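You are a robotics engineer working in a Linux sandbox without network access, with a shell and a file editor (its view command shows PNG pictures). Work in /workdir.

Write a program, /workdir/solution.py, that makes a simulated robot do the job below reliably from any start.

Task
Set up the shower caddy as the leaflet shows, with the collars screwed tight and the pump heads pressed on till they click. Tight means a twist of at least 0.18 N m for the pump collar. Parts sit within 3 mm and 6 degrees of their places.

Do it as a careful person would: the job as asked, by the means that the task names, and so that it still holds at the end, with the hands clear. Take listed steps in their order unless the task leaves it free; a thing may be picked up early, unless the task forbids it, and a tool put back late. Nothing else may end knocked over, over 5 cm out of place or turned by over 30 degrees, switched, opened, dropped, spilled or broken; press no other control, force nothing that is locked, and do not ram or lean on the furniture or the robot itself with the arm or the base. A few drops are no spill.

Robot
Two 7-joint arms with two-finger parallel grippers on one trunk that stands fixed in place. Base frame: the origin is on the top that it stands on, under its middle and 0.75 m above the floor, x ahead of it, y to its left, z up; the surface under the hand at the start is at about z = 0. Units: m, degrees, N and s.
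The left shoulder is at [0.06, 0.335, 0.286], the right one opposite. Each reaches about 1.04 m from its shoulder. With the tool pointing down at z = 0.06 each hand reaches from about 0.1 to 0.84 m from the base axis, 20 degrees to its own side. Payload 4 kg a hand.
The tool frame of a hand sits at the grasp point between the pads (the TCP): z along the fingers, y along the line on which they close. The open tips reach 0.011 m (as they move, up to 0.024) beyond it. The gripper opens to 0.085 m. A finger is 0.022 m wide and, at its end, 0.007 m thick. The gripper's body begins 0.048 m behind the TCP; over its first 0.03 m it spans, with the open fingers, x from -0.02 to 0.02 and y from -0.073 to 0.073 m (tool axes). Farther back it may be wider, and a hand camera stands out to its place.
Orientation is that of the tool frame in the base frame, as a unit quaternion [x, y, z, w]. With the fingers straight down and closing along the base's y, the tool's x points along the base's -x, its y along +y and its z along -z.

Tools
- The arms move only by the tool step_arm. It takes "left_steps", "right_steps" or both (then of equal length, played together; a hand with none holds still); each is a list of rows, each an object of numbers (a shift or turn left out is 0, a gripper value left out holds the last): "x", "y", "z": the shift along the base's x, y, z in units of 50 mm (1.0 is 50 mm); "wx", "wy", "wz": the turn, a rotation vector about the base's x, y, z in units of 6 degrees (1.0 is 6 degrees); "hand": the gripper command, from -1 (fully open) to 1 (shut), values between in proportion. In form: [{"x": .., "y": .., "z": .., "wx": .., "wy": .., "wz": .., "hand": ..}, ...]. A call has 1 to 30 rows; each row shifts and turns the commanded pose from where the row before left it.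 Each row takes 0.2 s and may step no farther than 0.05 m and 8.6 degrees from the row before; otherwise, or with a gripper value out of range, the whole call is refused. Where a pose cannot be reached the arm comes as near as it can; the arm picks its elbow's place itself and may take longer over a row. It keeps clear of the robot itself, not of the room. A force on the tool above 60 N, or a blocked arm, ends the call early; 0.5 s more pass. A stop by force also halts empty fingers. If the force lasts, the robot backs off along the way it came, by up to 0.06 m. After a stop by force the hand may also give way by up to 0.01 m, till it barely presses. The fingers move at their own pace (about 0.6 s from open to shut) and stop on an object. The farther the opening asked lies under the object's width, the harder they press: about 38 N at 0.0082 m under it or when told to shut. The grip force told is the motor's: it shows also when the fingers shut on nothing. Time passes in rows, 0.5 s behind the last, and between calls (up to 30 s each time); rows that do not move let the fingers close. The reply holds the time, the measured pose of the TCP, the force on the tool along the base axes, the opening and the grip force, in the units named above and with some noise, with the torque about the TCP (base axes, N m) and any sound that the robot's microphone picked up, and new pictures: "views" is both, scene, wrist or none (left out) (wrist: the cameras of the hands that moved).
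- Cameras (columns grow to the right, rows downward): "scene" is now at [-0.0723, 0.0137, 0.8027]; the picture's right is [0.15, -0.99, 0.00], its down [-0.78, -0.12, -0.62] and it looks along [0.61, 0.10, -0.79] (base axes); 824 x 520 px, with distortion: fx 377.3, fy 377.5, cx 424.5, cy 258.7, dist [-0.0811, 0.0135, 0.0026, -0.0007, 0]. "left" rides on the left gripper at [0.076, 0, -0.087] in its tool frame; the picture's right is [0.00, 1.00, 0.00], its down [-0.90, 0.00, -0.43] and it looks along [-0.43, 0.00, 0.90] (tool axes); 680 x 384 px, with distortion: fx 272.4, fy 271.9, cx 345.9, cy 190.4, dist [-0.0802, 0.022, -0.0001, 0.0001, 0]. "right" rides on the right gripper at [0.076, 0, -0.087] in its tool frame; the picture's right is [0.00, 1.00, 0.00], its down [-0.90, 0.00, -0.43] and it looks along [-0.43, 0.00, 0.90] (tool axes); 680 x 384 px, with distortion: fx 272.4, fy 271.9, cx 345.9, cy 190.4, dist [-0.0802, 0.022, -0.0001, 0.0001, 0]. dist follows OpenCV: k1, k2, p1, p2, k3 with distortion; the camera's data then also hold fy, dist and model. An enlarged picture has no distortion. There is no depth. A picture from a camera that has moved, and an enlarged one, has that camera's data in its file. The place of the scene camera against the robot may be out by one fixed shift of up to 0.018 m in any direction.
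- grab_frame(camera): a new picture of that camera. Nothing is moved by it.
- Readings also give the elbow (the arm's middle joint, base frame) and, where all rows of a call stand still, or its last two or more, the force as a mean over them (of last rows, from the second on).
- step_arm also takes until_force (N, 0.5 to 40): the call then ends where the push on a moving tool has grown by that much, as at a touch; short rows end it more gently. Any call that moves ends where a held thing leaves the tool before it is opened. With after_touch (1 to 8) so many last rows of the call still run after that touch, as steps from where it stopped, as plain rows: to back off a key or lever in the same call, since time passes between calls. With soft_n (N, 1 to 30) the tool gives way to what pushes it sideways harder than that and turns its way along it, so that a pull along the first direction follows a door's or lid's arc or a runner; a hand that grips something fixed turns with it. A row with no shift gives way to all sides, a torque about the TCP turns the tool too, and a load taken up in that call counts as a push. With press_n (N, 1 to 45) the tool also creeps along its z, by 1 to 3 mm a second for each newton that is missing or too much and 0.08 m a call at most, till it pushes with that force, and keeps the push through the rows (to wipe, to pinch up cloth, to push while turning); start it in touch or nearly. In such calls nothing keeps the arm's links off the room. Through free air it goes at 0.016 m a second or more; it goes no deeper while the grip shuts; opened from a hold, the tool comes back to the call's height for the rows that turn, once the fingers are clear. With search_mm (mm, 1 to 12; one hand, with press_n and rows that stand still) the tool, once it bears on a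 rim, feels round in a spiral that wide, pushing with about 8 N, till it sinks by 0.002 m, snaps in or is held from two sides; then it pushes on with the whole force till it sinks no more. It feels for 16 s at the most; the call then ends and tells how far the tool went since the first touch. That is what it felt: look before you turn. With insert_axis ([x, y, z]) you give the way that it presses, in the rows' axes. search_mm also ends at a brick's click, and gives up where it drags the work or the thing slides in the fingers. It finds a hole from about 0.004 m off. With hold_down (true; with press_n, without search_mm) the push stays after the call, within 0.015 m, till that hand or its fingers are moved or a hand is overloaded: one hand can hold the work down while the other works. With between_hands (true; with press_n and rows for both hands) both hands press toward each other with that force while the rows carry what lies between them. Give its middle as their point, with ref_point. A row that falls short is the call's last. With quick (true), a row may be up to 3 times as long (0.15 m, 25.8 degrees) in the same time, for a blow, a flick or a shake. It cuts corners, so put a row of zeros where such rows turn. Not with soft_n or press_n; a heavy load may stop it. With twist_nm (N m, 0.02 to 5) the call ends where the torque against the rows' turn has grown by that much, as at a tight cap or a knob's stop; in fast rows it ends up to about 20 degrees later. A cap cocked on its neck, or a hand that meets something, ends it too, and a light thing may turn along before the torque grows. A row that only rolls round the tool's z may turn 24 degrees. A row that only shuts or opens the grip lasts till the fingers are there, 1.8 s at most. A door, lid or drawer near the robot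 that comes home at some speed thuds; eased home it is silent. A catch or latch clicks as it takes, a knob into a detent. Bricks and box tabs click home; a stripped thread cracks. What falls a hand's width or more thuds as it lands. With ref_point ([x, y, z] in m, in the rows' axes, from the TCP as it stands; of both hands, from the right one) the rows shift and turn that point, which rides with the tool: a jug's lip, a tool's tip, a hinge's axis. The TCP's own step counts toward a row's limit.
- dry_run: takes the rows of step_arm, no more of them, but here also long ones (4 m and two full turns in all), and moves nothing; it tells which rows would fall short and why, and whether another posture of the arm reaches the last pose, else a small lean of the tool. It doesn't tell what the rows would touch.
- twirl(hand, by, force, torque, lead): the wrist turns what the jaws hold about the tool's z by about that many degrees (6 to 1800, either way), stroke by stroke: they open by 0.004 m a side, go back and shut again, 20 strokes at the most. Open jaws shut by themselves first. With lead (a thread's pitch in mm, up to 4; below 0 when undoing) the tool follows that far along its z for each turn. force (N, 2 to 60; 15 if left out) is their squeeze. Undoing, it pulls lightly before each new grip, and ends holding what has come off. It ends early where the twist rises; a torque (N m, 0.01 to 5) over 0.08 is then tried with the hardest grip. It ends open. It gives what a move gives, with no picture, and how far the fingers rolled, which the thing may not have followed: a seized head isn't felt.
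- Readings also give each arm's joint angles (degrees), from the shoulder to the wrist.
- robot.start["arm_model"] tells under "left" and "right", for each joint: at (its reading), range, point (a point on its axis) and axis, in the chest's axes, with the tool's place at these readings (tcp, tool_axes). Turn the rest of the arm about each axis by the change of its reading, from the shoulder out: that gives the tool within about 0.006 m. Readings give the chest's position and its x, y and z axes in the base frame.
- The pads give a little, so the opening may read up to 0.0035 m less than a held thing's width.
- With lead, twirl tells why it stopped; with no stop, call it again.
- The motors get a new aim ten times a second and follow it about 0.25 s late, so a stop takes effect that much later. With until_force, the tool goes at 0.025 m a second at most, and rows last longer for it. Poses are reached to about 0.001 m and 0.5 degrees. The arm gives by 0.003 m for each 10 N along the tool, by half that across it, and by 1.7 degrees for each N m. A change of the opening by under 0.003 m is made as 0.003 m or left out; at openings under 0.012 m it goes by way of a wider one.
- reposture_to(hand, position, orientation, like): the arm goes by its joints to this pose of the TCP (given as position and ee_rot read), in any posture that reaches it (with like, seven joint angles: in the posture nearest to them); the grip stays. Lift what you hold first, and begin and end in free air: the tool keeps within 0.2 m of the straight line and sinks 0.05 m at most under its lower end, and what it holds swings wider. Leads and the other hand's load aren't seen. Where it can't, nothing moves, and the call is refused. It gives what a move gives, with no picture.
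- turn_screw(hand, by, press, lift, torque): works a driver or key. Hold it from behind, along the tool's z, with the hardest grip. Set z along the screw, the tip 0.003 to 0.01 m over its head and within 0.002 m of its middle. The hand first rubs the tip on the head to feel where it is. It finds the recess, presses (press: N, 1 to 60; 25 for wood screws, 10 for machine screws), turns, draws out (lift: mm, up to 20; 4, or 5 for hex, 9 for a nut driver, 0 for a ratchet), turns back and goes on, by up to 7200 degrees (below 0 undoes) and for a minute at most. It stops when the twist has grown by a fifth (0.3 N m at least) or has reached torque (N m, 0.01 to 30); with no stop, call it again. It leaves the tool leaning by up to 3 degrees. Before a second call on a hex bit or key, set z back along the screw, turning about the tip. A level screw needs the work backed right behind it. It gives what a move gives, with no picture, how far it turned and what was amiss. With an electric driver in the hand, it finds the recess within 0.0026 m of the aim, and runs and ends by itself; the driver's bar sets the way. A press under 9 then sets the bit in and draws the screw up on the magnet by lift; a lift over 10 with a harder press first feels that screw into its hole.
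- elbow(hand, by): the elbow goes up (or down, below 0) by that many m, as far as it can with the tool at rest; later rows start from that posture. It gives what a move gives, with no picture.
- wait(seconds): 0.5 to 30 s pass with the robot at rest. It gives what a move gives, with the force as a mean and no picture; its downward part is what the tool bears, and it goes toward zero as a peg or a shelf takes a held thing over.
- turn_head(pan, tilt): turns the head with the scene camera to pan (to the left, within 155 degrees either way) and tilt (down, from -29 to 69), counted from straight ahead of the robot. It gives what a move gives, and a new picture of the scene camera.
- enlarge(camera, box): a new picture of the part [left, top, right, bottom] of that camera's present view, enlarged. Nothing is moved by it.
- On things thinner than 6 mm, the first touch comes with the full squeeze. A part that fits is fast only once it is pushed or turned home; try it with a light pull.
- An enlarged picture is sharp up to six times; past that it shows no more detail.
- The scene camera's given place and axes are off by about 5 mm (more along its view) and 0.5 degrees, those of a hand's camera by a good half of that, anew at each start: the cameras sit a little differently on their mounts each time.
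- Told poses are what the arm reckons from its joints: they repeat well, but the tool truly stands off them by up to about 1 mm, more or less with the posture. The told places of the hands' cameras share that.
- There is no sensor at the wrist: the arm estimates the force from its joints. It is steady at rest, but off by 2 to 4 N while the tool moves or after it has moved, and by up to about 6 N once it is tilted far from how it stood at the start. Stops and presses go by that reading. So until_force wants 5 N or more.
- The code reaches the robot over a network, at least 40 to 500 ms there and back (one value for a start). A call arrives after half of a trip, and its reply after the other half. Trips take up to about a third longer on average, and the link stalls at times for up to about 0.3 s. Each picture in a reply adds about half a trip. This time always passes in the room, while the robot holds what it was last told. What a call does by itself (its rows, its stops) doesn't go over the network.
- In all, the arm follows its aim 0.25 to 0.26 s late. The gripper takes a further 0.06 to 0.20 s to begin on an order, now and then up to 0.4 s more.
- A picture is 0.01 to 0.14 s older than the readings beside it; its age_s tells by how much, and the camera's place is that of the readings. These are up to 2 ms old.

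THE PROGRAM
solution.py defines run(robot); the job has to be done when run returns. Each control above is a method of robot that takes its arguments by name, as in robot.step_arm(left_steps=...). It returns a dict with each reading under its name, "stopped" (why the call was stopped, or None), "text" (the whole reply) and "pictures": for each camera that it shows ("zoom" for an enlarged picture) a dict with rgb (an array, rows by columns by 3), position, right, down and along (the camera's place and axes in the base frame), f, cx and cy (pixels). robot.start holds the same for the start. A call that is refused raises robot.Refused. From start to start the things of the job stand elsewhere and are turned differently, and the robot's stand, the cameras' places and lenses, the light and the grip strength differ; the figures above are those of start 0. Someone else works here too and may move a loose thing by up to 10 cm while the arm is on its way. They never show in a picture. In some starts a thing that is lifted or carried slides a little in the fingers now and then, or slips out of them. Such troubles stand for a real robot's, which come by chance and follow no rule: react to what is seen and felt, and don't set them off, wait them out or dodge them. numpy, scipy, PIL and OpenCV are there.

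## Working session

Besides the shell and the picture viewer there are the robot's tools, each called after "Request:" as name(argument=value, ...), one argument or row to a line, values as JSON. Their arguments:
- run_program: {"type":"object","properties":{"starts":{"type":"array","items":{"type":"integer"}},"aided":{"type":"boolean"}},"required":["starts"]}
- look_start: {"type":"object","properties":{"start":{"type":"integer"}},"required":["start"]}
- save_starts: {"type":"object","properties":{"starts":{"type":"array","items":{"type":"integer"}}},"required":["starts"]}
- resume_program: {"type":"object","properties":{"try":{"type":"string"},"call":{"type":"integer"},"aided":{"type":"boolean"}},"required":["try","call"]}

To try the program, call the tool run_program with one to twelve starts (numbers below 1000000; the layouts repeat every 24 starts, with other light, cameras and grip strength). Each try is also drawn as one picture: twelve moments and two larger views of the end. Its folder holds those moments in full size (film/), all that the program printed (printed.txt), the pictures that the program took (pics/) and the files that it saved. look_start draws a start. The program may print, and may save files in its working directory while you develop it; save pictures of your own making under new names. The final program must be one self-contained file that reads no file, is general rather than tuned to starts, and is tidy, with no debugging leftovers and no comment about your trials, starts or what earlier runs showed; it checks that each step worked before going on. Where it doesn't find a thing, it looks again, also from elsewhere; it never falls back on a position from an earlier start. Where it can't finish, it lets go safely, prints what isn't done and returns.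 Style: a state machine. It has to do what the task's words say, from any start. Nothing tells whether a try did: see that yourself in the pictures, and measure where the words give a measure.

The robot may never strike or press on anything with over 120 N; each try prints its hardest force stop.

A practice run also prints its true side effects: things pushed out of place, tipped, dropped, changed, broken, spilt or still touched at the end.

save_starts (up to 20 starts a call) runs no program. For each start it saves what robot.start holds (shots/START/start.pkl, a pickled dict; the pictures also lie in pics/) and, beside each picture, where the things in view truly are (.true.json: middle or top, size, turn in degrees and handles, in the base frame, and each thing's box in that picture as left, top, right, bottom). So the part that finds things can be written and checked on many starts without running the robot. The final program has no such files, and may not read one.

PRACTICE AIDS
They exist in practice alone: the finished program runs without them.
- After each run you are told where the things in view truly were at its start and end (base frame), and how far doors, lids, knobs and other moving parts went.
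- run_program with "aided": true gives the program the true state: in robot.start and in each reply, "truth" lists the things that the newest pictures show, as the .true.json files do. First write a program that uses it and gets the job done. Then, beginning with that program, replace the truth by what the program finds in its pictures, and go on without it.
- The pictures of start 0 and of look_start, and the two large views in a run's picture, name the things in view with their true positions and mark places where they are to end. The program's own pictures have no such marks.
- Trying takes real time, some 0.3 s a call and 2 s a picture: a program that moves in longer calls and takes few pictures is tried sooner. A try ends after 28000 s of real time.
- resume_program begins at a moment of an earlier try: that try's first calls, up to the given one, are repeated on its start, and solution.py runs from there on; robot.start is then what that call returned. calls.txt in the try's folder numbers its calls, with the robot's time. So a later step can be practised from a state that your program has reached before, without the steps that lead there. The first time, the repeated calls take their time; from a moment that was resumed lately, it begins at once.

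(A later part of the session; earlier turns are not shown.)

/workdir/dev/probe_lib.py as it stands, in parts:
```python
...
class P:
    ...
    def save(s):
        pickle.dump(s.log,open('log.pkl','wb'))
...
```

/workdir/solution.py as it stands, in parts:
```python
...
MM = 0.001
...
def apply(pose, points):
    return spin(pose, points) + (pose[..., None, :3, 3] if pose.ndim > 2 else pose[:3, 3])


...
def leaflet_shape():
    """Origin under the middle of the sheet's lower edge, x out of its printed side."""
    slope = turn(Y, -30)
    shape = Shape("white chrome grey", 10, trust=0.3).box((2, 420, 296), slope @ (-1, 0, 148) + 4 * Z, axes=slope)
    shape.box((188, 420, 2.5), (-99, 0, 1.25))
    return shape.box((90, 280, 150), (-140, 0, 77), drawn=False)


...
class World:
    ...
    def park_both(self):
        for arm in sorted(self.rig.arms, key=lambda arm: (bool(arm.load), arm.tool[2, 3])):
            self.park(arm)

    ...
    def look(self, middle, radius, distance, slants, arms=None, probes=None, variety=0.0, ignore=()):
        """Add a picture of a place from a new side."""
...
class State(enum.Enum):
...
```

```bash
cd /workdir; cat dev/hook.py dev/drop.py dev/resume.py; cat dev/sum.sh dev/brief.sh; df -h /workdir | tail -1; free -m
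```

```text
# ---- development logging (not part of the final program)
import pickle as _pickle, time as _time, traceback as _tb
_LOG = open('log.txt', 'w'); _REC = []; _ST = dict(n=0, t=0, truth=None, t0=_time.time())
def _log(*a):
    print(f"[{_ST['n']} {_ST['t']:.0f}s]", *a, file=_LOG, flush=True)
def _p(p):
    return 'None' if p is None else f"{(p[:3,3]*1000).round(1).tolist()} y{heading(p[:3,0]):.1f} t{angle_between(p[:3,2],Z):.1f}"
def _r(v, k=1): return np.round(v, k).tolist()
class _Spy:
    def __init__(s, robot): s._r = robot; s.start = robot.start; s.Refused = robot.Refused
    def __getattr__(s, name):
        f = getattr(s._r, name)
        def call(**k):
            try: r = f(**k)
            except s._r.Refused as e:
                _log('REFUSED', name, e); raise
            _ST['last'] = r; _ST['n'] += 1; _ST['t'] = r.get('t', _ST['t'])
            for pic in r.get('pictures', {}).values(): pic['n'] = _ST['n']
            if r.get('truth'): _ST['truth'] = r['truth']
            extra = [l for l in r['text'].split('\n') if l and not l.startswith(('t:', 'left_', 'right_', 'chest', 'head pan', 'truth', 'left joints allow', 'right joints allow'))] if name not in ('enlarge', 'grab_frame', 'turn_head') else []
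            if r.get('stopped') or extra or name in ('elbow', 'reposture_to'):
                h = k.get('hand') or ('left' if 'left_steps' in k else 'right')
                _log('   ', name, h, {a: b for a, b in k.items() if not a.endswith('steps') and a not in ('hand', 'position', 'orientation', 'like')}, '|'.join(extra).replace('the force on the tool changed by as much as was asked; the commanded pose now lies on the row\'s line, as far along', 'FORCE')[:600], 'F', r.get(h + '_ft_force'), 'w', r.get(h + '_width'))
            return r
        return call
_view_init = View.__init__
def _vi(s, picture, camera, robot=Solids()):
    _view_init(s, picture, camera, robot); s.n = picture.get('n', 0)
    if s.n: _REC.append(('view', s.n, {k: v for k, v in picture.items() if k != 'rgb'}, robot.poses, robot.halves, robot.rounds, camera.mount, camera.table, id(camera), _ST['truth'], camera.slop))
View.__init__ = _vi
def _wrap(cls, name, after):
    f = getattr(cls, name)
    def g(s, *a, **k):
        t = _time.time(); r = f(s, *a, **k); after(s, r, _time.time() - t, *a, **k); return r
    g.__name__ = name; setattr(cls, name, g)
def _truth(thing, pose=None):
    if not _ST['truth'] or thing.pose is None: return ''
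    m = apply(thing.pose if pose is None else pose, thing.shape.middle)
    c = [t for t in _ST['truth'] if thing.name.split()[-1] == t['name'].split()[-1] and norm(np.array(t['centre']) - m) < 0.03]
    return f" TRUE{_r((np.array(c[0]['centre']) - m) * 1000)} t{c[0].get('tilt')} y{c[0].get('yaw')}" if c else ''
def _world(w): return [(t.name, None if t.pose is None else t.pose.copy()) for t in w.fixtures + w.parts]
def _sight(w, f, dt, thing, views, *a, **k):
    if 'quiet' in _ST: return _ST['quiet'].append(f)
    if thing.name == 'caddy' and a[0][0] == 5 and f.support < _ST['near'] + 0.08: return
    _ST['near'] = f.support
    d = difference(f.pose, thing.pose); sol = solids_of(w.others(thing))
    each = '/'.join('%.2f:%.1f' % edge_support(thing.shape, f.pose, [v], sol) for v in views)
    _log(f'  sight {thing.name} #{[v.n for v in views]} d{_r(d[:3]*1000)} r{_r(np.degrees(d[3:]))} p{f.support:.2f} ({each}) c{f.colour:.2f}{"" if f.fits else " UNFIT"}' + _truth(thing, f.pose))
    for v in views: _REC.append(('sight', v.n, thing.name, thing.pose.copy(), f.pose, [(t.name, t.pose.copy()) for t in w.others(thing)], a, k, [v.n for v in views]))
_wrap(World, 'sight', _sight)
_wrap(World, 'note', lambda w, r, dt, part, f: _log(f'  note {part.name}', f and f'{_p(f.pose)} p{f.support:.2f} c{f.colour:.2f} s{f.score:.2f}' + _truth(part)))
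_wrap(World, 'look', lambda w, r, dt, m, *a, **k: _log(f'  look {_r(m,2)} #{w.views and w.views[-1].n} eye {w.views and _r(w.views[-1].eye,2)} {dt:.0f}s'))
def _fix(w, r, dt):
    for t in w.fixtures: _log('  fixture', t.name, _p(t.pose), _truth(t))
    for c in [a.camera for a in w.rig.arms] + [w.rig.scene]: d = difference(c.mount, np.eye(4)); _log('  mount', _r(d[:3] * 1000), _r(np.degrees(d[3:]), 2))
_wrap(World, 'seek', lambda w, r, dt, part, *a: _log(f'  SOUGHT {part.name} {r} {dt:.0f}s'))
_wrap(World, 'survey_fixtures', _fix); _wrap(World, 'survey_parts', _fix)
_wrap(Arm, 'feel', lambda a, r, dt, *x, **k: _log(f'  feel met={r} tool {_p(a.tool)} part {_p(a.load.pose) if a.load else ""} F{_r(a.force)}'))
_wrap(Arm, 'grip', lambda a, r, dt, o: _log(f'  grip {o} w={a.width}'))
_wrap(Arm, 'push_down', lambda a, r, dt, *x, **k: _log(f'  push {x} {k} tool {_p(a.tool)} part {_p(a.load.pose) if a.load else ""} F{_r(a.force)}'))
_sl = World.sight_load
def _sight_load(w, arm, views, *a):
    _ST['quiet'] = []; before = arm.hold.copy(); part = arm.load; p0 = part.pose.copy(); f = _sl(w, arm, views, *a); q = _ST.pop('quiet')
    lo = q[-1]; dl = difference(inverse(arm.tool) @ lo.pose, before); sol = solids_of(w.others(part))
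    each = '/'.join('%.2f:%.1f' % edge_support(part.shape, f.pose, [v], sol) for v in views)
    _log(f'  held {part.name} #{[v.n for v in views]} firm p{q[0].support:.2f} loose p{lo.support:.2f} {_r(dl[:3]*1000)} {_r(np.degrees(dl[3:]))} {"SLID" if f is lo else "firm"} ({each})' + _truth(part, f.pose))
    for v in views: _REC.append(('sight', v.n, part.name, p0, f.pose, [(t.name, t.pose.copy()) for t in w.others(part)], (), dict(tool=arm.tool.copy(), width=arm.width), [v.n for v in views]))
    return f
World.sight_load = _sight_load
def _mv(p):
    return f'{p.arm.name} cost {p.cost:.1f} lean {angle_between(p.take.grip.tool[:3,2],-Z):.0f} w {p.take.grip.width*1000:.0f} open {p.take.opening}/{p.leave.opening if p.leave else "PICKUP"}' + (' THEN ' + _mv(p.then) if p.then else '')
def _state(name):
    f = getattr(Job, name)
    def g(s):
        w = s.world; _ST['job'] = s
        _REC.append(('state', _ST['n'], name, _world(w), [(a.tool, a.joints, a.width) for a in s.rig.arms], w.table and w.table.sides, _ST.setdefault('all', list(s.steps)).index(s.step),
                     dict(sure=[t.sure for t in w.parts], steps=[(t.part and w.parts.index(t.part), t.fast, t.done) for t in _ST['all']], last=[t.last for t in w.parts], mounts=[(c.mount.copy(), c.table) for c in [s.rig.scene] + [a.camera for a in s.rig.arms]],
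                          loads=[(a.load and w.parts.index(a.load), a.hold, a.held_width) for a in s.rig.arms])))
        if name not in ('choose', 'find', 'plan', 'approach', 'grasp', 'carry', 'align', 'lower', 'release', 'check'): _log('STATE', name)
        t = _time.process_time()
        try: r = f(s)
        except (Setback, ValueError) as e:
            _log('SETBACK', s.step.kind.name, 'in', name, ':', e if isinstance(e, Setback) else _tb.format_exc()); _pickle.dump(_REC, open('rec.pkl', 'wb')); raise
        if name == 'plan' and r in (State.APPROACH, State.CARRY):
            _log(f'== {s.part.name} {_mv(s.move)} from {_p(s.part.pose)} cpu {_time.process_time()-t:.0f}s real {_time.time()-_ST["t0"]:.0f}s')
        return r
    g.__name__ = name; setattr(Job, name, g)
for _n in State:
    if _n is not State.DONE: _state(_n.name.lower())
_run = run
def run(robot):
    _REC.append(('start', {k: v for k, v in robot.start.items()}))
    try: _run(_Spy(robot))
    except BaseException:
        _log(_tb.format_exc()); print(_tb.format_exc()[-400:])
    finally:
        _log('END real', round(_time.time() - _ST['t0']), 'cpu', round(_time.process_time()), 'MB', __import__('resource').getrusage(0).ru_maxrss // 1024)
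        _pickle.dump(_REC, open('rec.pkl', 'wb'))


# ---- development only: let go of parts on the way, to practise recovery
import json as _json
_D = dict(left={}, armed=False)
_init0 = Job.__init__
def _only(s, robot):
    _init0(s, robot)
    cfg = _json.load(open('/workdir/scratch/drop.json'))
    rng = _D['rng'] = np.random.default_rng([cfg['seed'], int(abs(robot.start['left_position'][1]) * 1e4), int(abs(robot.start['right_position'][0]) * 1e4)])
    _ST['all'] = list(s.steps)
    _D['left'] = {t: int(rng.random() < p) for t, p in zip(s.steps, cfg['p'])}
    _log('SCENARIO', [i for i, t in enumerate(s.steps) if _D['left'][t]])
    s.steps = s.steps[:cfg.get('upto', 19)]
Job.__init__ = _only
_carry0 = Job.carry
def _carry(s):
    _D['armed'] = _D['left'][s.step] > 0 and s.step
    try: return _carry0(s)
    finally: _D['armed'] = False
Job.carry = _carry
_follow0 = Arm.follow
def _follow(a, poses, opening=None, settle=1):
    if _D['armed'] and a.load and len(poses) > 2:
        _D['left'][_D['armed']] -= 1
        k = int(_D['rng'].integers(0, len(poses) - 1))
        rows = as_rows(a.tool, poses)[:k + 3]; rows[k]['hand'] = hand_command(a.width + 0.012)
        rows += [{}, {}]
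        a.step(rows); a.grip(0)
        _log('DROP', a.load.name, f'row {k}/{len(poses)}', _p(a.load.pose))
        raise Mishap('dropped on purpose')
    return _follow0(a, poses, opening, settle)
Arm.follow = _follow
_after0 = Job.after
def _after(s, setback):
    r = _after0(s, setback)
    if (s.step.tries > 8 or 'not to be found' in str(setback)) and s.surveyed and not s.holder:
        _log('GIVEUP', s.step.kind.name); print('GIVEUP', s.step.kind.name); gone = s.step; base = gone.guide or gone
        s.steps = [t for t in s.steps if t is not gone and (t.part or t.guide is not base)]; s.step = s.steps[0]; s.given_up = False
        for p in s.world.parts:
            if not p.sure: p.last = None
    return r
Job.after = _after


import pickle as _pk
def _restore(s):
    """state at the call given in scratch/resume.txt"""
    name, n = open('/workdir/scratch/resume.txt').read().split()[:2]
    R = _pk.load(open(f'/workdir/runs/{name}/rec.pkl', 'rb'))
    S = [r for r in R if r[0] == 'state' and r[1] <= int(n)][-1]; X_ = S[7]
    r = s.rig.robot.wait(seconds=0.5)
    for a in s.rig.arms: a.read(r)
    w = s.world; w.unknown = Solids(); w.tray.shape = tray_shape(); w.table = Table.__new__(Table); w.table.sides = S[5]
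    for t, (_, p) in zip(w.fixtures + w.parts, S[3]): t.pose = p
    for t, u in zip(w.parts, X_['sure']): t.sure = u
    for c, (m, t) in zip([s.rig.scene] + [a.camera for a in s.rig.arms], X_['mounts']): c.mount[:] = m; c.table = t
    for step, (i, fast, done) in zip(s.steps, X_['steps']):
        step.fast, step.done = fast, done
        if i is not None: step.part = w.parts[i]; w.placed.append(step.part)
    for a, (i, hold, width) in zip(s.rig.arms, X_['loads']):
        if i is not None: a.load, a.hold, a.held_width = w.parts[i], hold, width
    s.step = s.steps[S[6]]; s.surveyed = True
    s.rig.overview()
    return _after(s)
def _after(s): return State.RECOVER
_init = Job.__init__
def _ji(s, robot):
    name = open('/workdir/scratch/resume.txt').read().split()[0]
    robot.start = [r[1] for r in _pk.load(open(f'/workdir/runs/{name}/rec.pkl', 'rb')) if r[0] == 'start'][0]; _init(s, robot)
Job.__init__ = _ji
Job.survey = _restore
#!/bin/bash
# dev/sum.sh 016 : setbacks and ends of a batch
for d in $(ls -d /workdir/runs/$1_* | sort -t t -k4 -n); do echo "--- ${d##*/} steps $(grep -c '== ' $d/log.txt) $(tail -1 $d/log.txt) | $(tail -1 $d/printed.txt | cut -c1-60)"; grep -E "SETBACK|Error|REFUSED|THEN|STATE (drag|set_down)" $d/log.txt | cut -c1-${2:-150} | head -${3:-8}; done
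#!/bin/bash
# brief.sh RUN from to : compact story between call numbers
awk -F'[][ ]' -v a=$2 -v b=$3 '$2>=a && $2<=b' /workdir/runs/$1/log.txt | grep -E "${4:-==|DROP|SETBACK|GIVEUP|note|held|STATE (set|drag)}" | sed -e 's/ cpu.*//; s/; the commanded.*//; s/stopped in row/row/; s/ [0-9]*s\]/]/; s/, .insert_axis.: \[0, 0, -1\]//; s/ as the tool got//; s/  */ /g; s/, /,/g; s/ open [0-9./]*//g' | cut -c1-${5:-175}
/dev/vda        252G  2.4G   79G   3% /
               total        used        free      shared  buff/cache   available
Mem:            3984         271        3803          13          68        3713
Swap:              0           0           0
```

View /workdir/runs/021_start9/film.png

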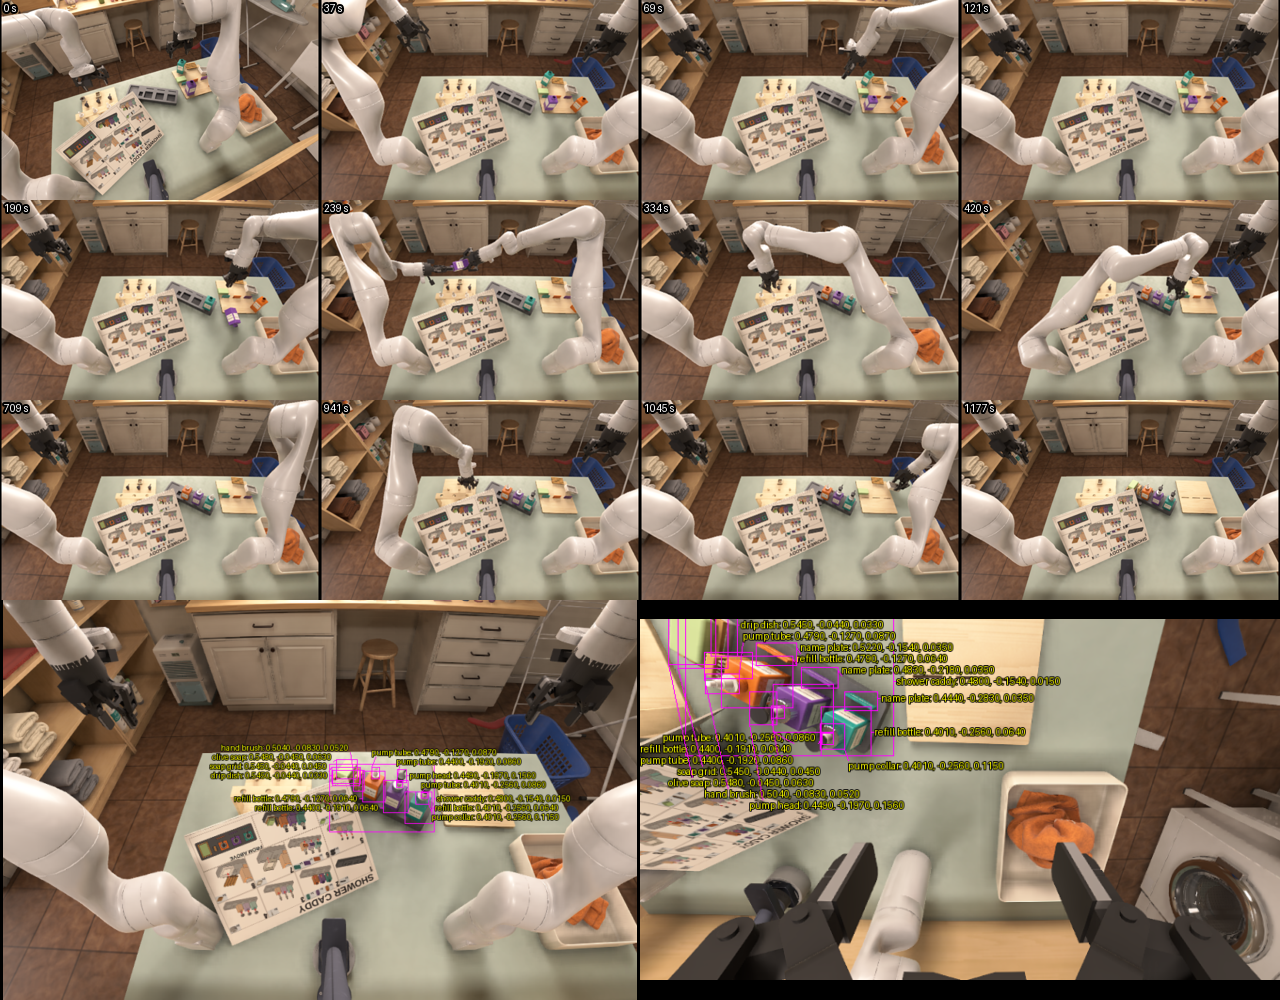

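```bash
cd /workdir; ls runs/021_start9 shots/9 shots/9/pics; grep -E "collar|fixture" runs/021_start9/log.txt | cut -c1-190 | head -70
```

```text
runs/021_start9:
calls.txt
film.png
log.txt
printed.txt
rec.pkl
solution.py

shots/9:
pics
start.pkl

shots/9/pics:
000_left.json
000_left.png
000_left.true.json
000_right.json
000_right.png
000_right.true.json
000_scene.json
000_scene.png
000_scene.true.json
[40 103s]   fixture caddy [480.7, -153.3, 0.0] y59.0 t0.0  TRUE[0.3, 0.3, -1.3] t0 y59.0
[40 103s]   fixture rack [421.3, 188.5, -0.0] y0.1 t0.0 
[40 103s]   fixture tray [478.9, -470.3, -0.0] y-2.0 t0.0 
[40 103s]   fixture leaflet [317.2, 155.7, 207.7] y-154.2 t103.1 
[40 103s]   fixture tub [148.1, -646.5, 0.0] y0.6 t0.0 
[40 103s]   note collar [616.4, 290.4, 10.0] y124.4 t0.0 p0.65 c0.95 s3.68 TRUE[-0.4, -0.4, -0.2] t0 y-33.0
[40 103s]   note collar [480.4, 280.7, 10.0] y54.9 t0.0 p0.58 c0.78 s2.83
[40 103s]   note collar [433.7, -810.8, 9.6] y-76.1 t34.7 p0.21 c0.93 s1.82
[49 129s]   fixture caddy [480.7, -153.3, -0.0] y59.0 t0.0  TRUE[0.3, 0.3, -1.2] t0 y59.0
[49 129s]   fixture rack [421.3, 188.5, -0.0] y0.1 t0.0 
[49 129s]   fixture tray [479.2, -470.3, -0.0] y-2.0 t0.0 
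[49 129s]   fixture leaflet [317.2, 155.7, 207.7] y-154.2 t103.1 
[49 129s]   fixture tub [148.1, -646.5, 0.0] y0.6 t0.0 
[78 193s]   sight collar #[76, 77, 78] d[-0.1, 0.4, -0.1] r[0.0, 1.5, 0.0] p0.72 (0.00:0.0/0.72:1.5/0.00:0.0) c0.92 TRUE[-0.5, -0.8, -0.1] t0 y-33.0
[78 193s]   sight collar #[76, 77, 78] d[0.0, 0.0, 0.0] r[0.0, 0.0, 0.0] p0.00 (0.00:0.0/0.00:0.0/0.00:0.0) c0.00 UNFIT
[174 390s] == collar left cost 0.8 lean 0 w 34 open 0.05/0.05 from [616.4, 290.4, 10.0] y124.4 t0.0 cpu 2s real 570s
[178 399s]   sight collar #[177, 178] d[0.1, -0.1, -0.1] r[0.1, -0.0, 0.0] p0.68 (0.65:1.3/0.68:1.1) c0.79 TRUE[0.6, -0.3, -0.1] t0 y-33.0
[184 411s]   held collar #[183, 184] firm p0.59 loose p0.65 [-0.4, 0.7, -2.0] [-0.4, -1.4, -0.0] firm (0.61:1.1/0.53:0.9) TRUE[0.4, -0.2, 0.4] t0 y-81.0
[190 420s]   sight collar #[189, 190] d[0.2, 0.1, -0.4] r[0.2, -0.5, -0.0] p0.66 (0.66:1.4/0.63:1.1) c0.19 TRUE[0.4, -0.2, 0.4] t0 y-81.0
[200 532s]   sight collar #[199, 200] d[0.1, -0.2, -0.1] r[-0.3, -0.7, -0.0] p0.67 (0.66:1.3/0.64:1.3) c-0.10 TRUE[0.5, 0.0, 0.3] t0 y-90.0
[200 532s] == collar left cost 1.3 lean 13 w 34 open 0.05/0.05 from [480.4, 280.7, 10.0] y54.9 t0.0 cpu 2s real 868s
[203 541s]   sight collar #[202, 203] d[0.2, -0.2, -0.1] r[0.0, 0.0, -0.0] p0.60 (0.60:1.2/0.00:0.0) c0.43
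[209 553s]   held collar #[208, 209] firm p0.66 loose p0.68 [0.0, 0.4, -0.6] [-0.3, 2.6, 0.1] firm (0.60:1.1/0.69:0.8)
[215 562s]   sight collar #[214, 215] d[-0.6, 0.1, -0.3] r[-0.1, 1.0, -0.0] p0.69 (0.68:1.3/0.67:1.1) c0.15
[225 676s]   sight collar #[224, 225] d[0.2, 0.1, 0.1] r[-1.0, -0.6, 0.0] p0.68 (0.66:1.3/0.67:1.3) c-0.10
[231 687s]   note collar [423.9, -838.4, 23.4] y-87.5 t114.5 p0.09 c0.39 s0.37
[234 692s]   note collar [390.0, -825.7, 17.4] y177.5 t63.4 p0.22 c0.87 s1.04
[242 709s]   note collar [387.4, -819.7, 18.3] y6.1 t90.0 p0.27 c-0.16 s0.30
[246 716s]   note collar [505.0, -560.2, 25.0] y88.3 t62.3 p0.38 c0.16 s0.54
[251 723s]   note collar [526.3, -567.0, -2.5] y-68.0 t5.9 p0.35 c-0.09 s0.06
[256 731s]   note collar [651.7, -756.2, 11.7] y88.7 t44.3 p0.50 c-0.16 s1.04
[259 736s]   note collar [618.6, 187.0, 12.3] y-45.0 t74.3 p0.40 c0.09 s0.51
[264 744s]   note collar [618.3, 186.6, 11.4] y-52.5 t78.5 p0.33 c-0.56 s-0.07
[268 751s]   note collar [460.0, -533.4, 24.7] y81.4 t68.2 p0.37 c0.10 s1.06
[273 758s]   note collar [457.3, -534.4, 25.7] y85.5 t77.4 p0.28 c-0.07 s0.36
[276 762s]   note collar [478.0, -548.4, 53.5] y-53.7 t105.6 p0.33 c-0.25 s0.40
[280 771s]   note collar [522.1, -567.2, -3.0] y-60.3 t4.9 p0.30 c0.22 s0.29
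[290 800s]   note collar [524.7, -563.1, 0.1] y11.7 t4.2 p0.27 c0.11 s0.37
[293 806s]   note collar [585.8, -517.1, 26.2] y-103.9 t59.2 p0.33 c-0.21 s0.54
[297 814s]   note collar [584.3, -510.7, 28.1] y64.1 t61.4 p0.31 c-0.17 s0.73
[300 818s]   note collar [587.1, -521.7, 24.3] y76.1 t59.3 p0.33 c-0.06 s0.63
[303 822s]   SOUGHT collar False 194s
[303 822s] SETBACK collar in find : it is not to be found
[303 822s] GIVEUP collar
[341 888s]   sight collar #[339, 340, 341] d[0.2, -0.2, -0.8] r[0.8, 1.6, -0.0] p0.71 (0.68:1.3/0.00:0.0/0.70:1.3) c-0.10
```

```bash
cd /workdir; sed -n 1,400p src/f_planning.py | grep -n "def viewpoints" ; awk '/^def viewpoints/,/^$/' src/f_planning.py; awk '/^def leaflet_shape/,/^$/' src/b_models.py; awk '/^def rack_shape/,/^$/' src/b_models.py; cat src/d_search.py
```

```text
def viewpoints(arm, space, hiders, middle, probes, distance, slants, taken=(), variety=0.0):
    """Tool poses for a look at some points, best first, with their costs. taken: camera poses of earlier looks."""
    angles = np.array(list(itertools.product(range(0, 360, 20), slants, range(0, 360, 60))), float)
    rotations = turn(Z, angles[:, 0]) @ turn(Y, 180 - angles[:, 1]) @ turn(Z, angles[:, 2])
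    cameras = frame(middle - distance * rotations[..., 2], rotations @ turn(X, -8))
    tools = cameras @ inverse(arm.mount)
    cost = posture_cost(arm.kinematics, tools) + norm(tools[:, :3, 3] - arm.tool[:3, 3])
    cost += np.abs(arm.kinematics.solve(tools)[0][:, 6] - arm.joints[6]) / 200
    cost += 30 * np.maximum(0.2 - np.minimum(tools[:, 0, 3], arm.kinematics.wrist(tools)[:, 0]), 0)
    for pose in taken:
        cost += 4 * np.exp(-(angle_between(middle - cameras[:, :3, 3], middle - pose[:3, 3]) / 25) ** 2)
        cost += variety * np.exp(-(angle_between(cameras[:, :3, 0], pose[:3, 0]) / 70) ** 2)
    cost += np.repeat([8 * hiders.hide(eye, probes).mean() for eye in cameras[::6, :3, 3]], 6)
    points, needs = hand_points(arm.opening, coarse=True)
    for i in np.argsort(cost)[:np.isfinite(cost).sum()]:
        if min((space.gaps(tools[i, None], points) - needs).min(), space.arm_gaps(tools[i, None])[0]) > 0.012:
            yield cost[i], arm, tools[i]
def leaflet_shape():
    """Origin under the middle of the sheet's lower edge, x out of its printed side."""
    slope = turn(Y, -30)
    shape = Shape("white chrome grey", 10, trust=0.3).box((2, 420, 296), slope @ (-1, 0, 148) + 4 * Z, axes=slope)
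    shape.box((188, 420, 2.5), (-99, 0, 1.25))
    return shape.box((90, 280, 150), (-140, 0, 77), drawn=False)

def rack_shape():
    """The board with the rack for the tubes, the pegs for the heads and a holder; origin under the middle tube."""
    shape = Shape("wood", 5).box((270, 230, 10), (95, 0, 5)).box((40, 220, 8), (0, 0, 112))
    for y in (-106, 106):
        shape.box((40, 8, 98), (0, y, 59))
    for y in (-75, 0, 75):
        shape.cylinder(16, 10, 22, (125, y, 0), drawn=False).cylinder(7, 22, 31, (125, y, 0), drawn=False)
    for side in (-1, 1):
        shape.box((45, 5, 14), (195.3, 15 * side, 17)).box((5, 25, 14), (195.3 + 20 * side, 0, 17), drawn=False)
    return shape



# ------------------------------------------------------------ finding things

BACKGROUND = frozenset(("table", "wood", "floor", "other"))
RANDOM = np.random.default_rng(0)
SURE = 0.42  # the edge support from which a finding is believed
UPSET = 6  # the odds from which a part is believed to be the other way up
UPRIGHT = np.eye(3)[None]
ON_ANY_FACE = np.array([np.eye(3), turn(X, 90), turn(X, -90), turn(Y, 90), turn(Y, -90), turn(X, 180)])


@dataclass(eq=False)
class Thing:
    name: str
    shape: Shape
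    rests: np.ndarray = None  # the few ways in which a fixture can stand; a part may lie anyhow
    pose: np.ndarray = None
    sure: bool = False
    last: np.ndarray = None  # its pose when it was lost

    def lose(self):
        self.last, self.pose, self.sure = self.pose, None, False

    @property
    def solids(self):
        return self.shape.solids.moved(self.pose)

    @property
    def middle(self):
        return apply(self.pose, self.shape.middle)


def solids_of(things):
    return sum((thing.solids for thing in things if thing.pose is not None), Solids())


def thinned(rows, count):
    return rows[RANDOM.permutation(len(rows))[:count]].astype(np.float32)


class Surroundings:
    """The known things as they bear on the search for one more."""

    def __init__(self, shape, others):
        self.doubt = 0.1 if "wood" in shape.colours else 0.5  # how much another part's colour speaks against
        self.solids = solids_of(others)
        self.alike = solids_of(t for t in others if t.shape.colours & shape.colours).grown(2 * MM)
        self.boards = solids_of(t for t in others if "wood" in t.shape.colours)

    def heights(self, points):
        """Height of the table, or of the level thing, under each point."""
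        level = self.solids.only(self.solids.poses[:, 2, 2] > 0.999)
        tops = level.poses[:, 2, 3:] + level.halves[:, 2:]
        over = (level.grown(Z).distances(points) < 0) & (tops < points[:, 2] + 0.01)
        return (over * tops).max(0, initial=0)

    def awkwardness(self, hulls):
        """How far each set of hull points floats in the air or sinks into table and boards."""
        points = hulls.reshape(-1, 3)
        gap, sunk = (np.minimum(solids.near(points, 0.01).distances(points).min(0, initial=1), points[:, 2])
                     .reshape(len(hulls), -1).min(1) for solids in (self.solids, self.boards))
        return np.clip(gap - 2 * MM, 0, 0.02) + np.maximum(-sunk - 1.5 * MM, 0)


class Patch:
    """A square cut of one view round a place, holding what speaks for a shape at two levels of blur."""
    SIZE = 128

    def __init__(self, view, shape, around, middle, radius):
        along, distance = unit(middle - view.eye), norm(middle - view.eye)
        right = unit(np.cross(view.pose[:3, 1], along))
        pose = frame(view.eye, np.c_[right, np.cross(along, right), along])
        self.back, self.focal = inverse(pose), self.SIZE / 2 * distance / radius
        ticks = (np.arange(self.SIZE) + 0.5 - self.SIZE / 2) / self.focal
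        rays = np.stack([*np.meshgrid(ticks, ticks), np.ones((self.SIZE,) * 2)], -1)
        points = apply(pose, rays * distance)
        pixels, depths = view.project(points)
        inside = view.contains(pixels) & (depths > 0.5 * distance)
        coarse = points[::2, ::2].reshape(-1, 3)

        def first_hit(solids):
            apart = norm(np.cross(solids.poses[:, :3, 3] - view.eye, along)) - norm(solids.halves)
            hits = solids.only(apart < 2 * radius).entries(view.eye, coarse).min(0, initial=9)
            return np.kron(hits.reshape(self.SIZE // 2, -1), np.ones((2, 2))) * distance

        def cut(image):
            width = 2 * int(view.focal[0] / self.focal / 2 + 0.3) + 1
            return sample(cv2.blur(image, (width, width)) if width > 1 else image, pixels).astype(np.float32)

        depth = np.where(inside, first_hit(around.solids + view.robot) + 4 * MM, 0)
        depth[[0, -1]] = depth[:, [0, -1]] = 0
        colour = cut(view.chance(shape.colours))
        ground = cut(view.chance(BACKGROUND - shape.colours))
        region = colour - ground - around.doubt * (1 - colour - ground)
        explained = first_hit(around.alike) < 8 * distance
        region = np.minimum(region, np.where(explained, -0.1, 1))
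        layers = np.dstack([np.log(cut(view.rgb) + 25), 0.4 * colour])
        layers = cv2.GaussianBlur(layers, (0, 0), 0.6)
        gx, gy = (cv2.Sobel(layers, -1, *order) / 8 for order in ((1, 0), (0, 1)))
        grain = np.dstack([(gx * gx - gy * gy).sum(2), (2 * gx * gy).sum(2)])
        grain *= (np.where(explained, 0.3, 1) / (norm(grain) + 0.06 ** 2)).astype(np.float32)[..., None]
        self.depth = depth.astype(np.float32).ravel()
        self.regions = [cv2.GaussianBlur(region, (0, 0), s).astype(np.float32).ravel() for s in (2.5, 0.8)]
        self.grains = [(cv2.GaussianBlur(grain, (0, 0), s) * gain).reshape(-1, 2).T.copy()
                       for s, gain in ((3, 1.5), (1, 1))]
        self.share = (depth > distance - radius)[32:96, 32:96].mean()

    def look_up(self, x, y, z):
        """Index of each point's pixel and whether the point shows there."""
        scale = np.float32(self.focal) / np.maximum(z, 0.01)
        column, row = (np.clip(c * scale + self.SIZE / 2, 0, self.SIZE - 1).astype(np.int32) for c in (x, y))
        index = row * self.SIZE + column
        return index, z < self.depth[index]

    def tally(self, poses, skin, edges, level):
        """For each pose: colour evidence, area in view, edge evidence and edges in view."""
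        local = (self.back @ poses).astype(np.float32)
        rows, origin = np.moveaxis(local[:, :3, :3], 1, 0), local[:, :3, 3].T[..., None]
        eye = inverse(local)[:, :3, 3].astype(np.float32)

        def lean(points, normals):
            return eye @ normals.T - (points * normals).sum(1)

        x, y, z = rows @ skin[:, :3].T + origin
        index, shows = self.look_up(x, y, z)
        area = np.maximum(lean(skin[:, :3], skin[:, 3:6]), 0) / np.sqrt(x * x + y * y + z * z) * skin[:, 6]
        area *= shows / np.maximum(area.sum(1, keepdims=True), skin[:, 6].sum() / 4)
        colour = (area * self.regions[level][index]).sum(1)
        barrel = ~edges[:, 6:9].any(1)
        points = edges[:, :3] + 0.75 * edges[:, 12:13] * (edges[:, 6:9] + edges[:, 9:12])
        x, y, z = rows @ points.T + origin
        tx, ty = rows[:2] @ edges[:, 3:6].T
        length = np.sqrt(tx * tx + ty * ty) + 1e-6
        tx, ty, swell = tx / length, ty / length, edges[:, 12] * barrel
        index, shows = self.look_up(x - swell * ty, y + swell * tx, z - 2 * swell)
        seen = shows * length * (barrel | (lean(points, edges[:, 6:9]) > 0) | (lean(points, edges[:, 9:12]) > 0))
        even, odd = self.grains[level]
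        edge = (seen * (even[index] * (ty * ty - tx * tx) - odd[index] * 2 * tx * ty)).sum(1)
        whole = 0.55 * len(edges)
        return np.array([colour, area.sum(1), edge / whole, seen.sum(1) / whole])


@dataclass
class Finding:
    pose: np.ndarray
    score: float
    colour: float  # from -1 to 1: how well the colour fits where the thing shows
    edge: float  # from 0 to 1: how well its edges show
    seen: float  # in how many whole views it shows
    support: float = 0.0  # from 0 to 1: how well the edges fit at full resolution

    @property
    def merit(self):
        return max(self.score, 0.2) * self.support * (1 if self.colour > -0.2 else 0.1)

    @property
    def plausible(self):
        """Whether it is worth a closer look."""
        return self.support > (0.2 if self.colour > 0 else SURE + 0.1) and self.colour > -0.2

    @property
    def fits(self):
        """Whether it bears out a thing that was expected there."""
        return self.support > (0.33 if self.colour > 0.1 else SURE) and self.colour > -0.33


def best_views(views, around, middle, radius, count=4):
    """The few views that show a place largest and least hidden, from different sides."""
    probes = middle + 0.5 * radius * np.vstack([np.eye(3), -np.eye(3)[:2]])
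    worth = np.zeros(len(views))
    for i, view in enumerate(views):
        shown = view.contains(view.project(probes)[0])
        if shown.any():
            shown &= ~(around.solids + view.robot).hide(view.eye, probes + 0.7 * radius * unit(view.eye - middle))
            worth[i] = shown.mean() ** 2 * min(view.focal[0] * radius / norm(view.eye - middle), 50)
    sights, chosen = np.array([view.eye for view in views]) - middle, []
    while len(chosen) < count and worth.max() > 0:
        chosen.append(worth.argmax())
        worth *= np.minimum(0.1 + angle_between(sights, sights[chosen[-1]]) / 30, 1)
        worth[chosen] = 0
    return [views[i] for i in chosen]


class Search:
    """Hill climbing over many guesses of one thing's pose near a place."""
    ROUNDS = ((50, 10, 0.16, 0), (24, 16, 0.1, 0), (14, 24, 0.07, 0), (10, 32, 0.04, 1), (6, 40, 0.025, 1),
              (3, 50, 0.012, 1))  # guesses kept, tries for each, step size, level of sharpness

    def __init__(self, thing, views, around, middle, spread):
        self.thing, self.shape, self.around = thing, thing.shape, around
        self.middle, self.spread = middle, spread
        self.views = best_views(views, around, middle, self.shape.radius)
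        patches = (Patch(view, self.shape, around, middle, 1.15 * self.shape.radius + 1.5 * spread)
                   for view in self.views)
        self.patches = [patch for patch in patches if patch.share > 0.1]
        self.skin, self.edges = thinned(self.shape.skin, 150), thinned(self.shape.edges, 260)
        self.hull = self.shape.hull[ConvexHull(self.shape.hull).vertices]

    def tally(self, poses, level):
        return sum((patch.tally(poses, self.skin, self.edges, level) for patch in self.patches),
                   np.zeros((4, len(poses))))

    def scores(self, poses, level, heed=1.0):
        colour, _, edge, _ = self.tally(poses, level)
        score = (heed * self.shape.trust * colour + 1.5 * edge) / max(len(self.patches), 1) ** 0.5
        if self.thing.rests is None:
            score += 0.12 * poses[:, 2, 2] - self.around.awkwardness(apply(poses, self.hull)) / 0.02
        return score

    def guesses(self, count):
        if self.thing.rests is None:
            rests = ON_ANY_FACE[np.maximum(RANDOM.integers(-4, 6, count), 0)]
            tilts = RANDOM.normal(size=(count, 3)) * RANDOM.choice([0, 0, 0.2, 0.2, 0.5], (count, 1))
            rests = rotation_of(tilts) @ rests
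        else:
            rests = self.thing.rests[RANDOM.integers(len(self.thing.rests), size=count)]
        poses = frame(rotation=turn(Z, RANDOM.uniform(0, 360, count)) @ rests)
        middles = self.middle + RANDOM.normal(size=(count, 3)) * self.spread / 2
        poses[:, :3, 3] = middles - spin(poses, self.shape.middle)
        floor = 0
        if self.thing.rests is None:
            floor = self.around.heights(middles) * RANDOM.choice([0, 1, 1], count)
            aloft = self.middle[2] - self.shape.radius > 0.012 or len(self.around.solids.near(self.middle[None], 0.02))
            lowest = apply(poses, self.hull)[..., 2].min(1)
            floor = np.where(aloft & (RANDOM.random(count) < 0.3), np.maximum(lowest, 0), floor)
            poses[:, 2, 3] += floor - lowest
        else:
            poses[:, 2, 3] -= apply(poses, self.hull)[..., 2].min(1) - self.hull[:, 2].min()
        return poses

    def varied(self, poses, tries, size):
        steps = RANDOM.normal(size=(len(poses), tries, 6)) * size * RANDOM.uniform(0.3, 1.3, (len(poses), tries, 1))
        steps[:, 0] = 0
        steps[..., :3] *= 0.7 * self.shape.radius
        if self.thing.rests is None:
            steps[:, ::2, 2:5] = 0
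        else:
            steps[..., 2:5] = 0
        centre = frame(self.shape.middle)
        return nudged((poses @ centre)[:, None], steps) @ inverse(centre)

    def best(self, known=(), heed=1.0):
        """Climb from random and known poses; heed scales the weight of the colour."""
        poses = np.concatenate([self.guesses(1500), np.reshape(known, (-1, 4, 4))])
        scores = self.scores(poses, 0, heed)
        scores[1500:] = np.inf
        body = frame(self.shape.solids.poses[0, :3, 3])
        flips = body @ frame(rotation=turn(np.eye(3), np.full(3, 180))) @ inverse(body)
        for keep, tries, size, level in self.ROUNDS:
            poses = poses[np.argsort(-scores)[:keep]]
            if keep == 10:
                poses = np.concatenate([poses, poses[0] @ flips[0 if self.thing.rests is None else 2:]])
            tried = self.varied(poses, tries, size)
            scores = self.scores(tried.reshape(-1, 4, 4), level, heed).reshape(-1, tries)
            poses, scores = tried[np.arange(len(tried)), scores.argmax(1)], scores.max(1)
        return self.judge(poses[scores.argmax()])

    def judge(self, pose):
        colour, area, edge, edges = self.tally(pose[None], 1)[:, 0]
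        return Finding(pose, self.scores(pose[None], 1)[0], colour / (area + 0.05), edge / (edges + 0.05), area)

    def laid_flat(self, pose):
        """The pose set down on its nearest face, if it is close to that."""
        up = np.round(pose[2, :3])
        if angle_between(up, pose[2, :3]) > 9:
            return None
        body = frame(self.shape.middle)
        flat = nudged(pose @ body, np.r_[0, 0, 0, np.cross(pose[:3, :3] @ up, Z)]) @ inverse(body)
        hull = apply(flat, self.hull)
        drop = hull[:, 2].min() - self.around.heights(hull.mean(0)[None])[0]
        flat = shifted(flat, -drop * Z)
        return flat if abs(drop) < 5 * MM and self.around.awkwardness(apply(flat, self.hull)[None]) == 0 else None

    def fitted(self, pose, level):
        """Fit the edges at full resolution and judge the outcome; level keeps height and tilt."""
        size, solids = max(self.shape.radius / 0.06, 1), self.around.solids
        doubt = (4 * size, 4 * size, 0.002, 0.001, 0.001, 6) if level else (4 * size, 4 * size, 3 * size, 6, 6, 8)
        reaches = size * np.array([4, 2.5, 1.5, 1.2])
        finding = self.judge(refine(self.shape, pose, self.views, solids, doubt, reaches, axes=np.eye(3)))
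        finding.support, _ = edge_support(self.shape, finding.pose, self.views, solids, 0.6 * size)
        return finding

    def polished(self, pose):
        if self.thing.rests is not None:
            return self.fitted(pose, pose[2, 2] > 0.99)
        finding = self.fitted(pose, False)
        if upset_odds(self.shape, finding.pose, self.views, self.around.solids) > UPSET * finding.pose[2, 2]:
            finding = self.fitted(finding.pose @ self.shape.upset, False)
        flat = self.laid_flat(finding.pose)
        flat = flat is not None and self.fitted(flat, True)
        return flat if flat and flat.support > 0.8 * finding.support else finding


class Table:
    """The outline of the table top, from a picture that shows it whole."""

    def __init__(self, view):
        mask = cv2.morphologyEx((view.chance(["table"]) > 0.6).astype(np.uint8), cv2.MORPH_OPEN, np.ones((7, 7)))
        patches = cv2.findContours(mask, cv2.RETR_EXTERNAL, cv2.CHAIN_APPROX_SIMPLE)[0]
        largest = max(map(cv2.contourArea, patches))
        rays = view.rays(np.vstack([p[:, 0] for p in patches if cv2.contourArea(p) > 0.03 * largest]).astype(float))
        rays = rays[rays[:, 2] < -0.2]
        self.sides = ConvexHull((view.eye - rays * view.eye[2] / rays[:, 2:])[:, :2]).equations

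    def inset(self, points):
        """How far each point lies inside the outline."""
        return -(points[..., :2] @ self.sides[:, :2].T + self.sides[:, 2]).max(-1)


def nowhere(points):
    return np.zeros(len(points), bool)


def unchanged(before, after, hiders):
    """A test of points for whether two pictures of one resting camera show them alike."""
    logs = [np.log(cv2.GaussianBlur(view.rgb.astype(np.float32), (0, 0), 1) + 15) for view in (before, after)]
    change = cv2.dilate(np.abs(logs[0] - logs[1]).max(2), np.ones((5, 5)))
    hiders = hiders + before.robot + after.robot

    def test(points):
        x, y = np.clip(after.project(points)[0], 0, after.size - 1).astype(int).T
        still = change[y, x] < 0.1
        still[still] = ~hiders.hide(after.eye, (points + 0.015 * unit(after.eye - points))[still])
        return still
    return test


def likely_places(thing, views, around, table, count, barred):
    """Places where the views agree on the thing's colour and no known thing explains it."""
    shape = thing.shape
    size = np.sqrt(shape.skin[:, 6].sum() / 4) * MM
    step = np.clip(size / 4, 0.006, 0.02)
    heights = [shape.middle[2]] if thing.rests is not None else np.arange(0.012, 0.03 + shape.radius, 0.018)
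    grid = np.stack(np.meshgrid(np.arange(0.05, 1.1, step), np.arange(-0.85, 0.75, step), heights), -1).reshape(-1, 3)
    grid = grid[table.inset(grid) > (-0.04 if thing.rests is None else 0.03)]
    if thing.rests is None:
        tops = np.concatenate([around.heights(some + Z) for some in np.array_split(grid, len(grid) // 4000 + 1)])
        grid = np.vstack([grid, (grid + tops[:, None] * Z)[tops > 0.015]])
    evidence, inside = np.zeros((2, len(views), len(grid)), np.float32)
    for i, view in enumerate(views):
        pixels, depths = view.project(grid)
        inside[i] = shown = view.contains(pixels)
        if shown.any():
            width = int(np.clip(0.6 * size * view.focal[0] / np.median(depths[shown]), 2, 150))
            x, y = pixels[shown].astype(int).T
            evidence[i, shown] = cv2.blur(view.chance(shape.colours), (width, width))[y, x]
    keep = ((evidence - 0.25) * inside).max(0) > 0
    keep &= evidence.sum(0) > 0.12 * inside.sum(0)
    for some in np.array_split(np.flatnonzero(keep), keep.sum() // 1000 + 1):
        keep[some] = ~barred(grid[some])
    grid, evidence, inside = grid[keep], evidence[:, keep], inside[:, keep] > 0
    votes = np.zeros(len(grid))
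    for view, seen, shown in zip(views, evidence, inside):
        for some in np.array_split(np.flatnonzero(shown), shown.sum() // 1000 + 1):
            some = some[np.isinf(around.alike.entries(view.eye, grid[some]).min(0, initial=np.inf))]
            some = some[~(around.solids + view.robot).hide(view.eye, grid[some])]
            votes[some] += seen[some] - 0.2
    places = []
    while len(places) < count and votes.max(initial=0) > 0.1:
        places.append(grid[votes.argmax()])
        votes[norm(grid - places[-1]) < np.clip(0.8 * shape.radius, 0.025, 0.09)] = 0
    return places


def find(thing, views, others, table, count, barred=nowhere, guesses=()):
    """The best finding of the thing near the guessed poses or anywhere else that is not barred, or None."""
    around, middle = Surroundings(thing.shape, others), thing.shape.middle
    spread = max(0.25 * thing.shape.radius, 0.008)
    searches = (Search(thing, views, around, place, spread)
                for place in likely_places(thing, views, around, table, count, barred))
    rough = sorted(((search.best(), search) for search in searches), key=lambda pair: -pair[0].score)
    findings = [search.polished(finding.pose) for finding, search in rough[:3]
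                if finding.score >= rough[0][0].score * 0.6]
    findings += [Search(thing, views, around, apply(pose, middle), spread).polished(pose) for pose in guesses]
    return max((finding for finding in findings if not barred(apply(finding.pose, middle)[None])[0]),
               key=lambda finding: finding.merit, default=None)
```

View /workdir/shots/9/pics/000_left.png

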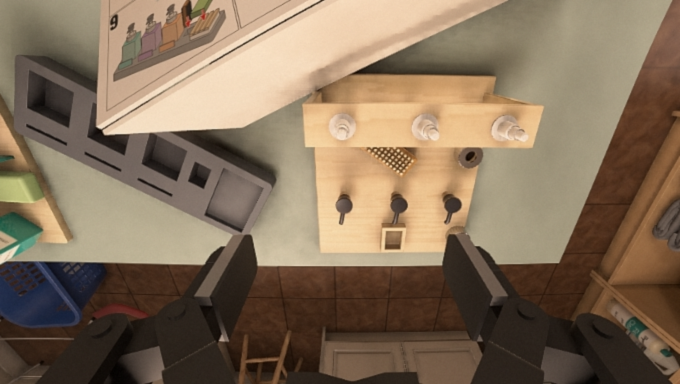

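```bash
cd /workdir; export OMP_NUM_THREADS=1 OPENBLAS_NUM_THREADS=1
cat > dev/p20.py <<'EOF'


def _after(s):
    import PIL.Image
    w = s.world; L = w.leaflet.pose; n = 0
    w.leaflet.shape = leaflet_shape()
    for local, arms in (((-60, 0, 80), s.rig.arms[:1]), ((-60, 0, 80), s.rig.arms[1:])):
        m = apply(L, np.array(local) * MM) * (1, 1, 0) + 0.02 * Z
        probes = np.array([apply(L, np.array([-60, y, z]) * MM) * (1, 1, 0) + 0.012 * Z for y in (-190, -160, 160, 190) for z in (20, 60, 100)])
        for d, sl in ((0.42, (55, 65)), (0.36, (65, 75))):
            k = len(w.views)
            w.look(m, 0.25, d, sl, arms, probes=probes)
            if len(w.views) > k:
                PIL.Image.fromarray(w.views[-1].rgb.astype(np.uint8)).save(f'u{n}.png'); n += 1
    w.park_both()
    for pan, tilt in ((0, 35), (70, 55), (-70, 55), (140, 60), (-140, 60)):
        PIL.Image.fromarray(s.rig.robot.turn_head(pan=pan, tilt=tilt)['pictures']['scene']['rgb']).save(f'u{n}.png'); n += 1
    return State.DONE
EOF
echo "021_start9 49" > scratch/resume.txt
cat src/*.py dev/resume.py dev/p20.py dev/hook.py > solution.py; python3 -m py_compile solution.py; sed -n 46,52p runs/021_start9/calls.txt | cut -c1-100
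```

```text
46 124.6 s step_arm
47 124.8 s enlarge
48 128.7 s step_arm
49 128.9 s enlarge
50 134.3 s step_arm
51 134.5 s enlarge
52 134.9 s enlarge
```

Request:
resume_program(
  try="021_start9",
  call=49,
  aided=true,
)

```text
start 9: the program ran to its end; ended at 178 s after 18 calls; force stops 0; side effects: none; picture: runs/022_start9/film.png
truly, at the start (base frame, m): shower caddy middle [0.481, -0.153, 0.015], turned 59.0 degrees; refill bottle middle [0.607, -0.424, 0.068], turned -137.0 degrees; pump tube middle [0.422, 0.114, 0.084], turned 83.0 degrees; name plate middle [0.481, -0.395, 0.021], turned 88.0 degrees; refill bottle middle [0.406, -0.392, 0.068], turned 88.0 degrees; pump tube middle [0.422, 0.189, 0.084], turned 96.0 degrees; name plate middle [0.476, -0.545, 0.021], turned 88.0 degrees; refill bottle middle [0.395, -0.573, 0.068], turned 119.0 degrees; pump tube middle [0.422, 0.264, 0.084], turned 101.0 degrees; name plate middle [0.479, -0.47, 0.021], turned 88.0 degrees; drip dish middle [0.543, -0.592, 0.022], turned 176.0 degrees; soap grid middle [0.626, -0.517, 0.02], turned 172.0 degrees; olive soap middle [0.525, -0.386, 0.023], turned 176.0 degrees; hand brush middle [0.473, 0.167, 0.021], turned 5.0 degrees; pump collar middle [0.616, 0.29, 0.019], turned -33.0 degrees; pump head middle [0.558, 0.112, 0.032], turned 81.0 degrees
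truly, at the end (base frame, m): shower caddy middle [0.481, -0.153, 0.015], turned 59.0 degrees; refill bottle middle [0.607, -0.424, 0.068], turned -137.0 degrees; pump tube middle [0.422, 0.114, 0.084], turned 83.0 degrees; name plate middle [0.481, -0.395, 0.021], turned 88.0 degrees; refill bottle middle [0.406, -0.392, 0.068], turned 88.0 degrees; pump tube middle [0.422, 0.189, 0.084], turned 96.0 degrees; name plate middle [0.476, -0.545, 0.021], turned 88.0 degrees; refill bottle middle [0.395, -0.573, 0.068], turned 119.0 degrees; pump tube middle [0.422, 0.264, 0.084], turned 101.0 degrees; name plate middle [0.479, -0.47, 0.021], turned 88.0 degrees; drip dish middle [0.543, -0.592, 0.022], turned 176.0 degrees; olive soap middle [0.525, -0.386, 0.023], turned 176.0 degrees; hand brush middle [0.473, 0.167, 0.021], turned 5.0 degrees; pump collar middle [0.616, 0.29, 0.019], turned -33.0 degrees; pump head middle [0.558, 0.112, 0.032], turned 81.0 degrees; pump head middle [0.557, 0.188, 0.032], turned 83.0 degrees
not done: teal bottle, purple bottle, orange bottle, tube, tube, tube, collar, collar, collar, head, head, head, teal plate, purple plate, orange plate, dish, grid, soap, brush
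```

```bash
cd /workdir; cat runs/022_start9/log.txt | cut -c1-150; ls runs/022_start9; python3 -c "
from PIL import Image
import glob
fs=sorted(glob.glob('runs/022_start9/u*.png'))
im=Image.new('RGB',(1800,1140))
for i,f in enumerate(fs):
    a=Image.open(f); a.thumbnail((600,380)); im.paste(a,(600*(i%3),380*(i//3)))
im.save('scratch/o.png')"
```

```text
[0 0s] STATE survey
[5 142s]   look [0.26, 0.13, 0.02] #5 eye [0.2, 0.47, 0.26] 7s
[7 146s]   look [0.26, 0.13, 0.02] #7 eye [0.32, 0.47, 0.11] 3s
[10 154s]   look [0.26, 0.13, 0.02] #10 eye [0.43, -0.17, 0.26] 6s
[12 157s]   look [0.26, 0.13, 0.02] #12 eye [0.52, -0.09, 0.11] 3s
[18 177s] END real 134 cpu 5 MB 123
calls.txt
film
film.png
log.txt
pics
printed.txt
rec.pkl
solution.py
u0.png
u1.png
u2.png
u3.png
u4.png
u5.png
u6.png
u7.png
u8.png
```

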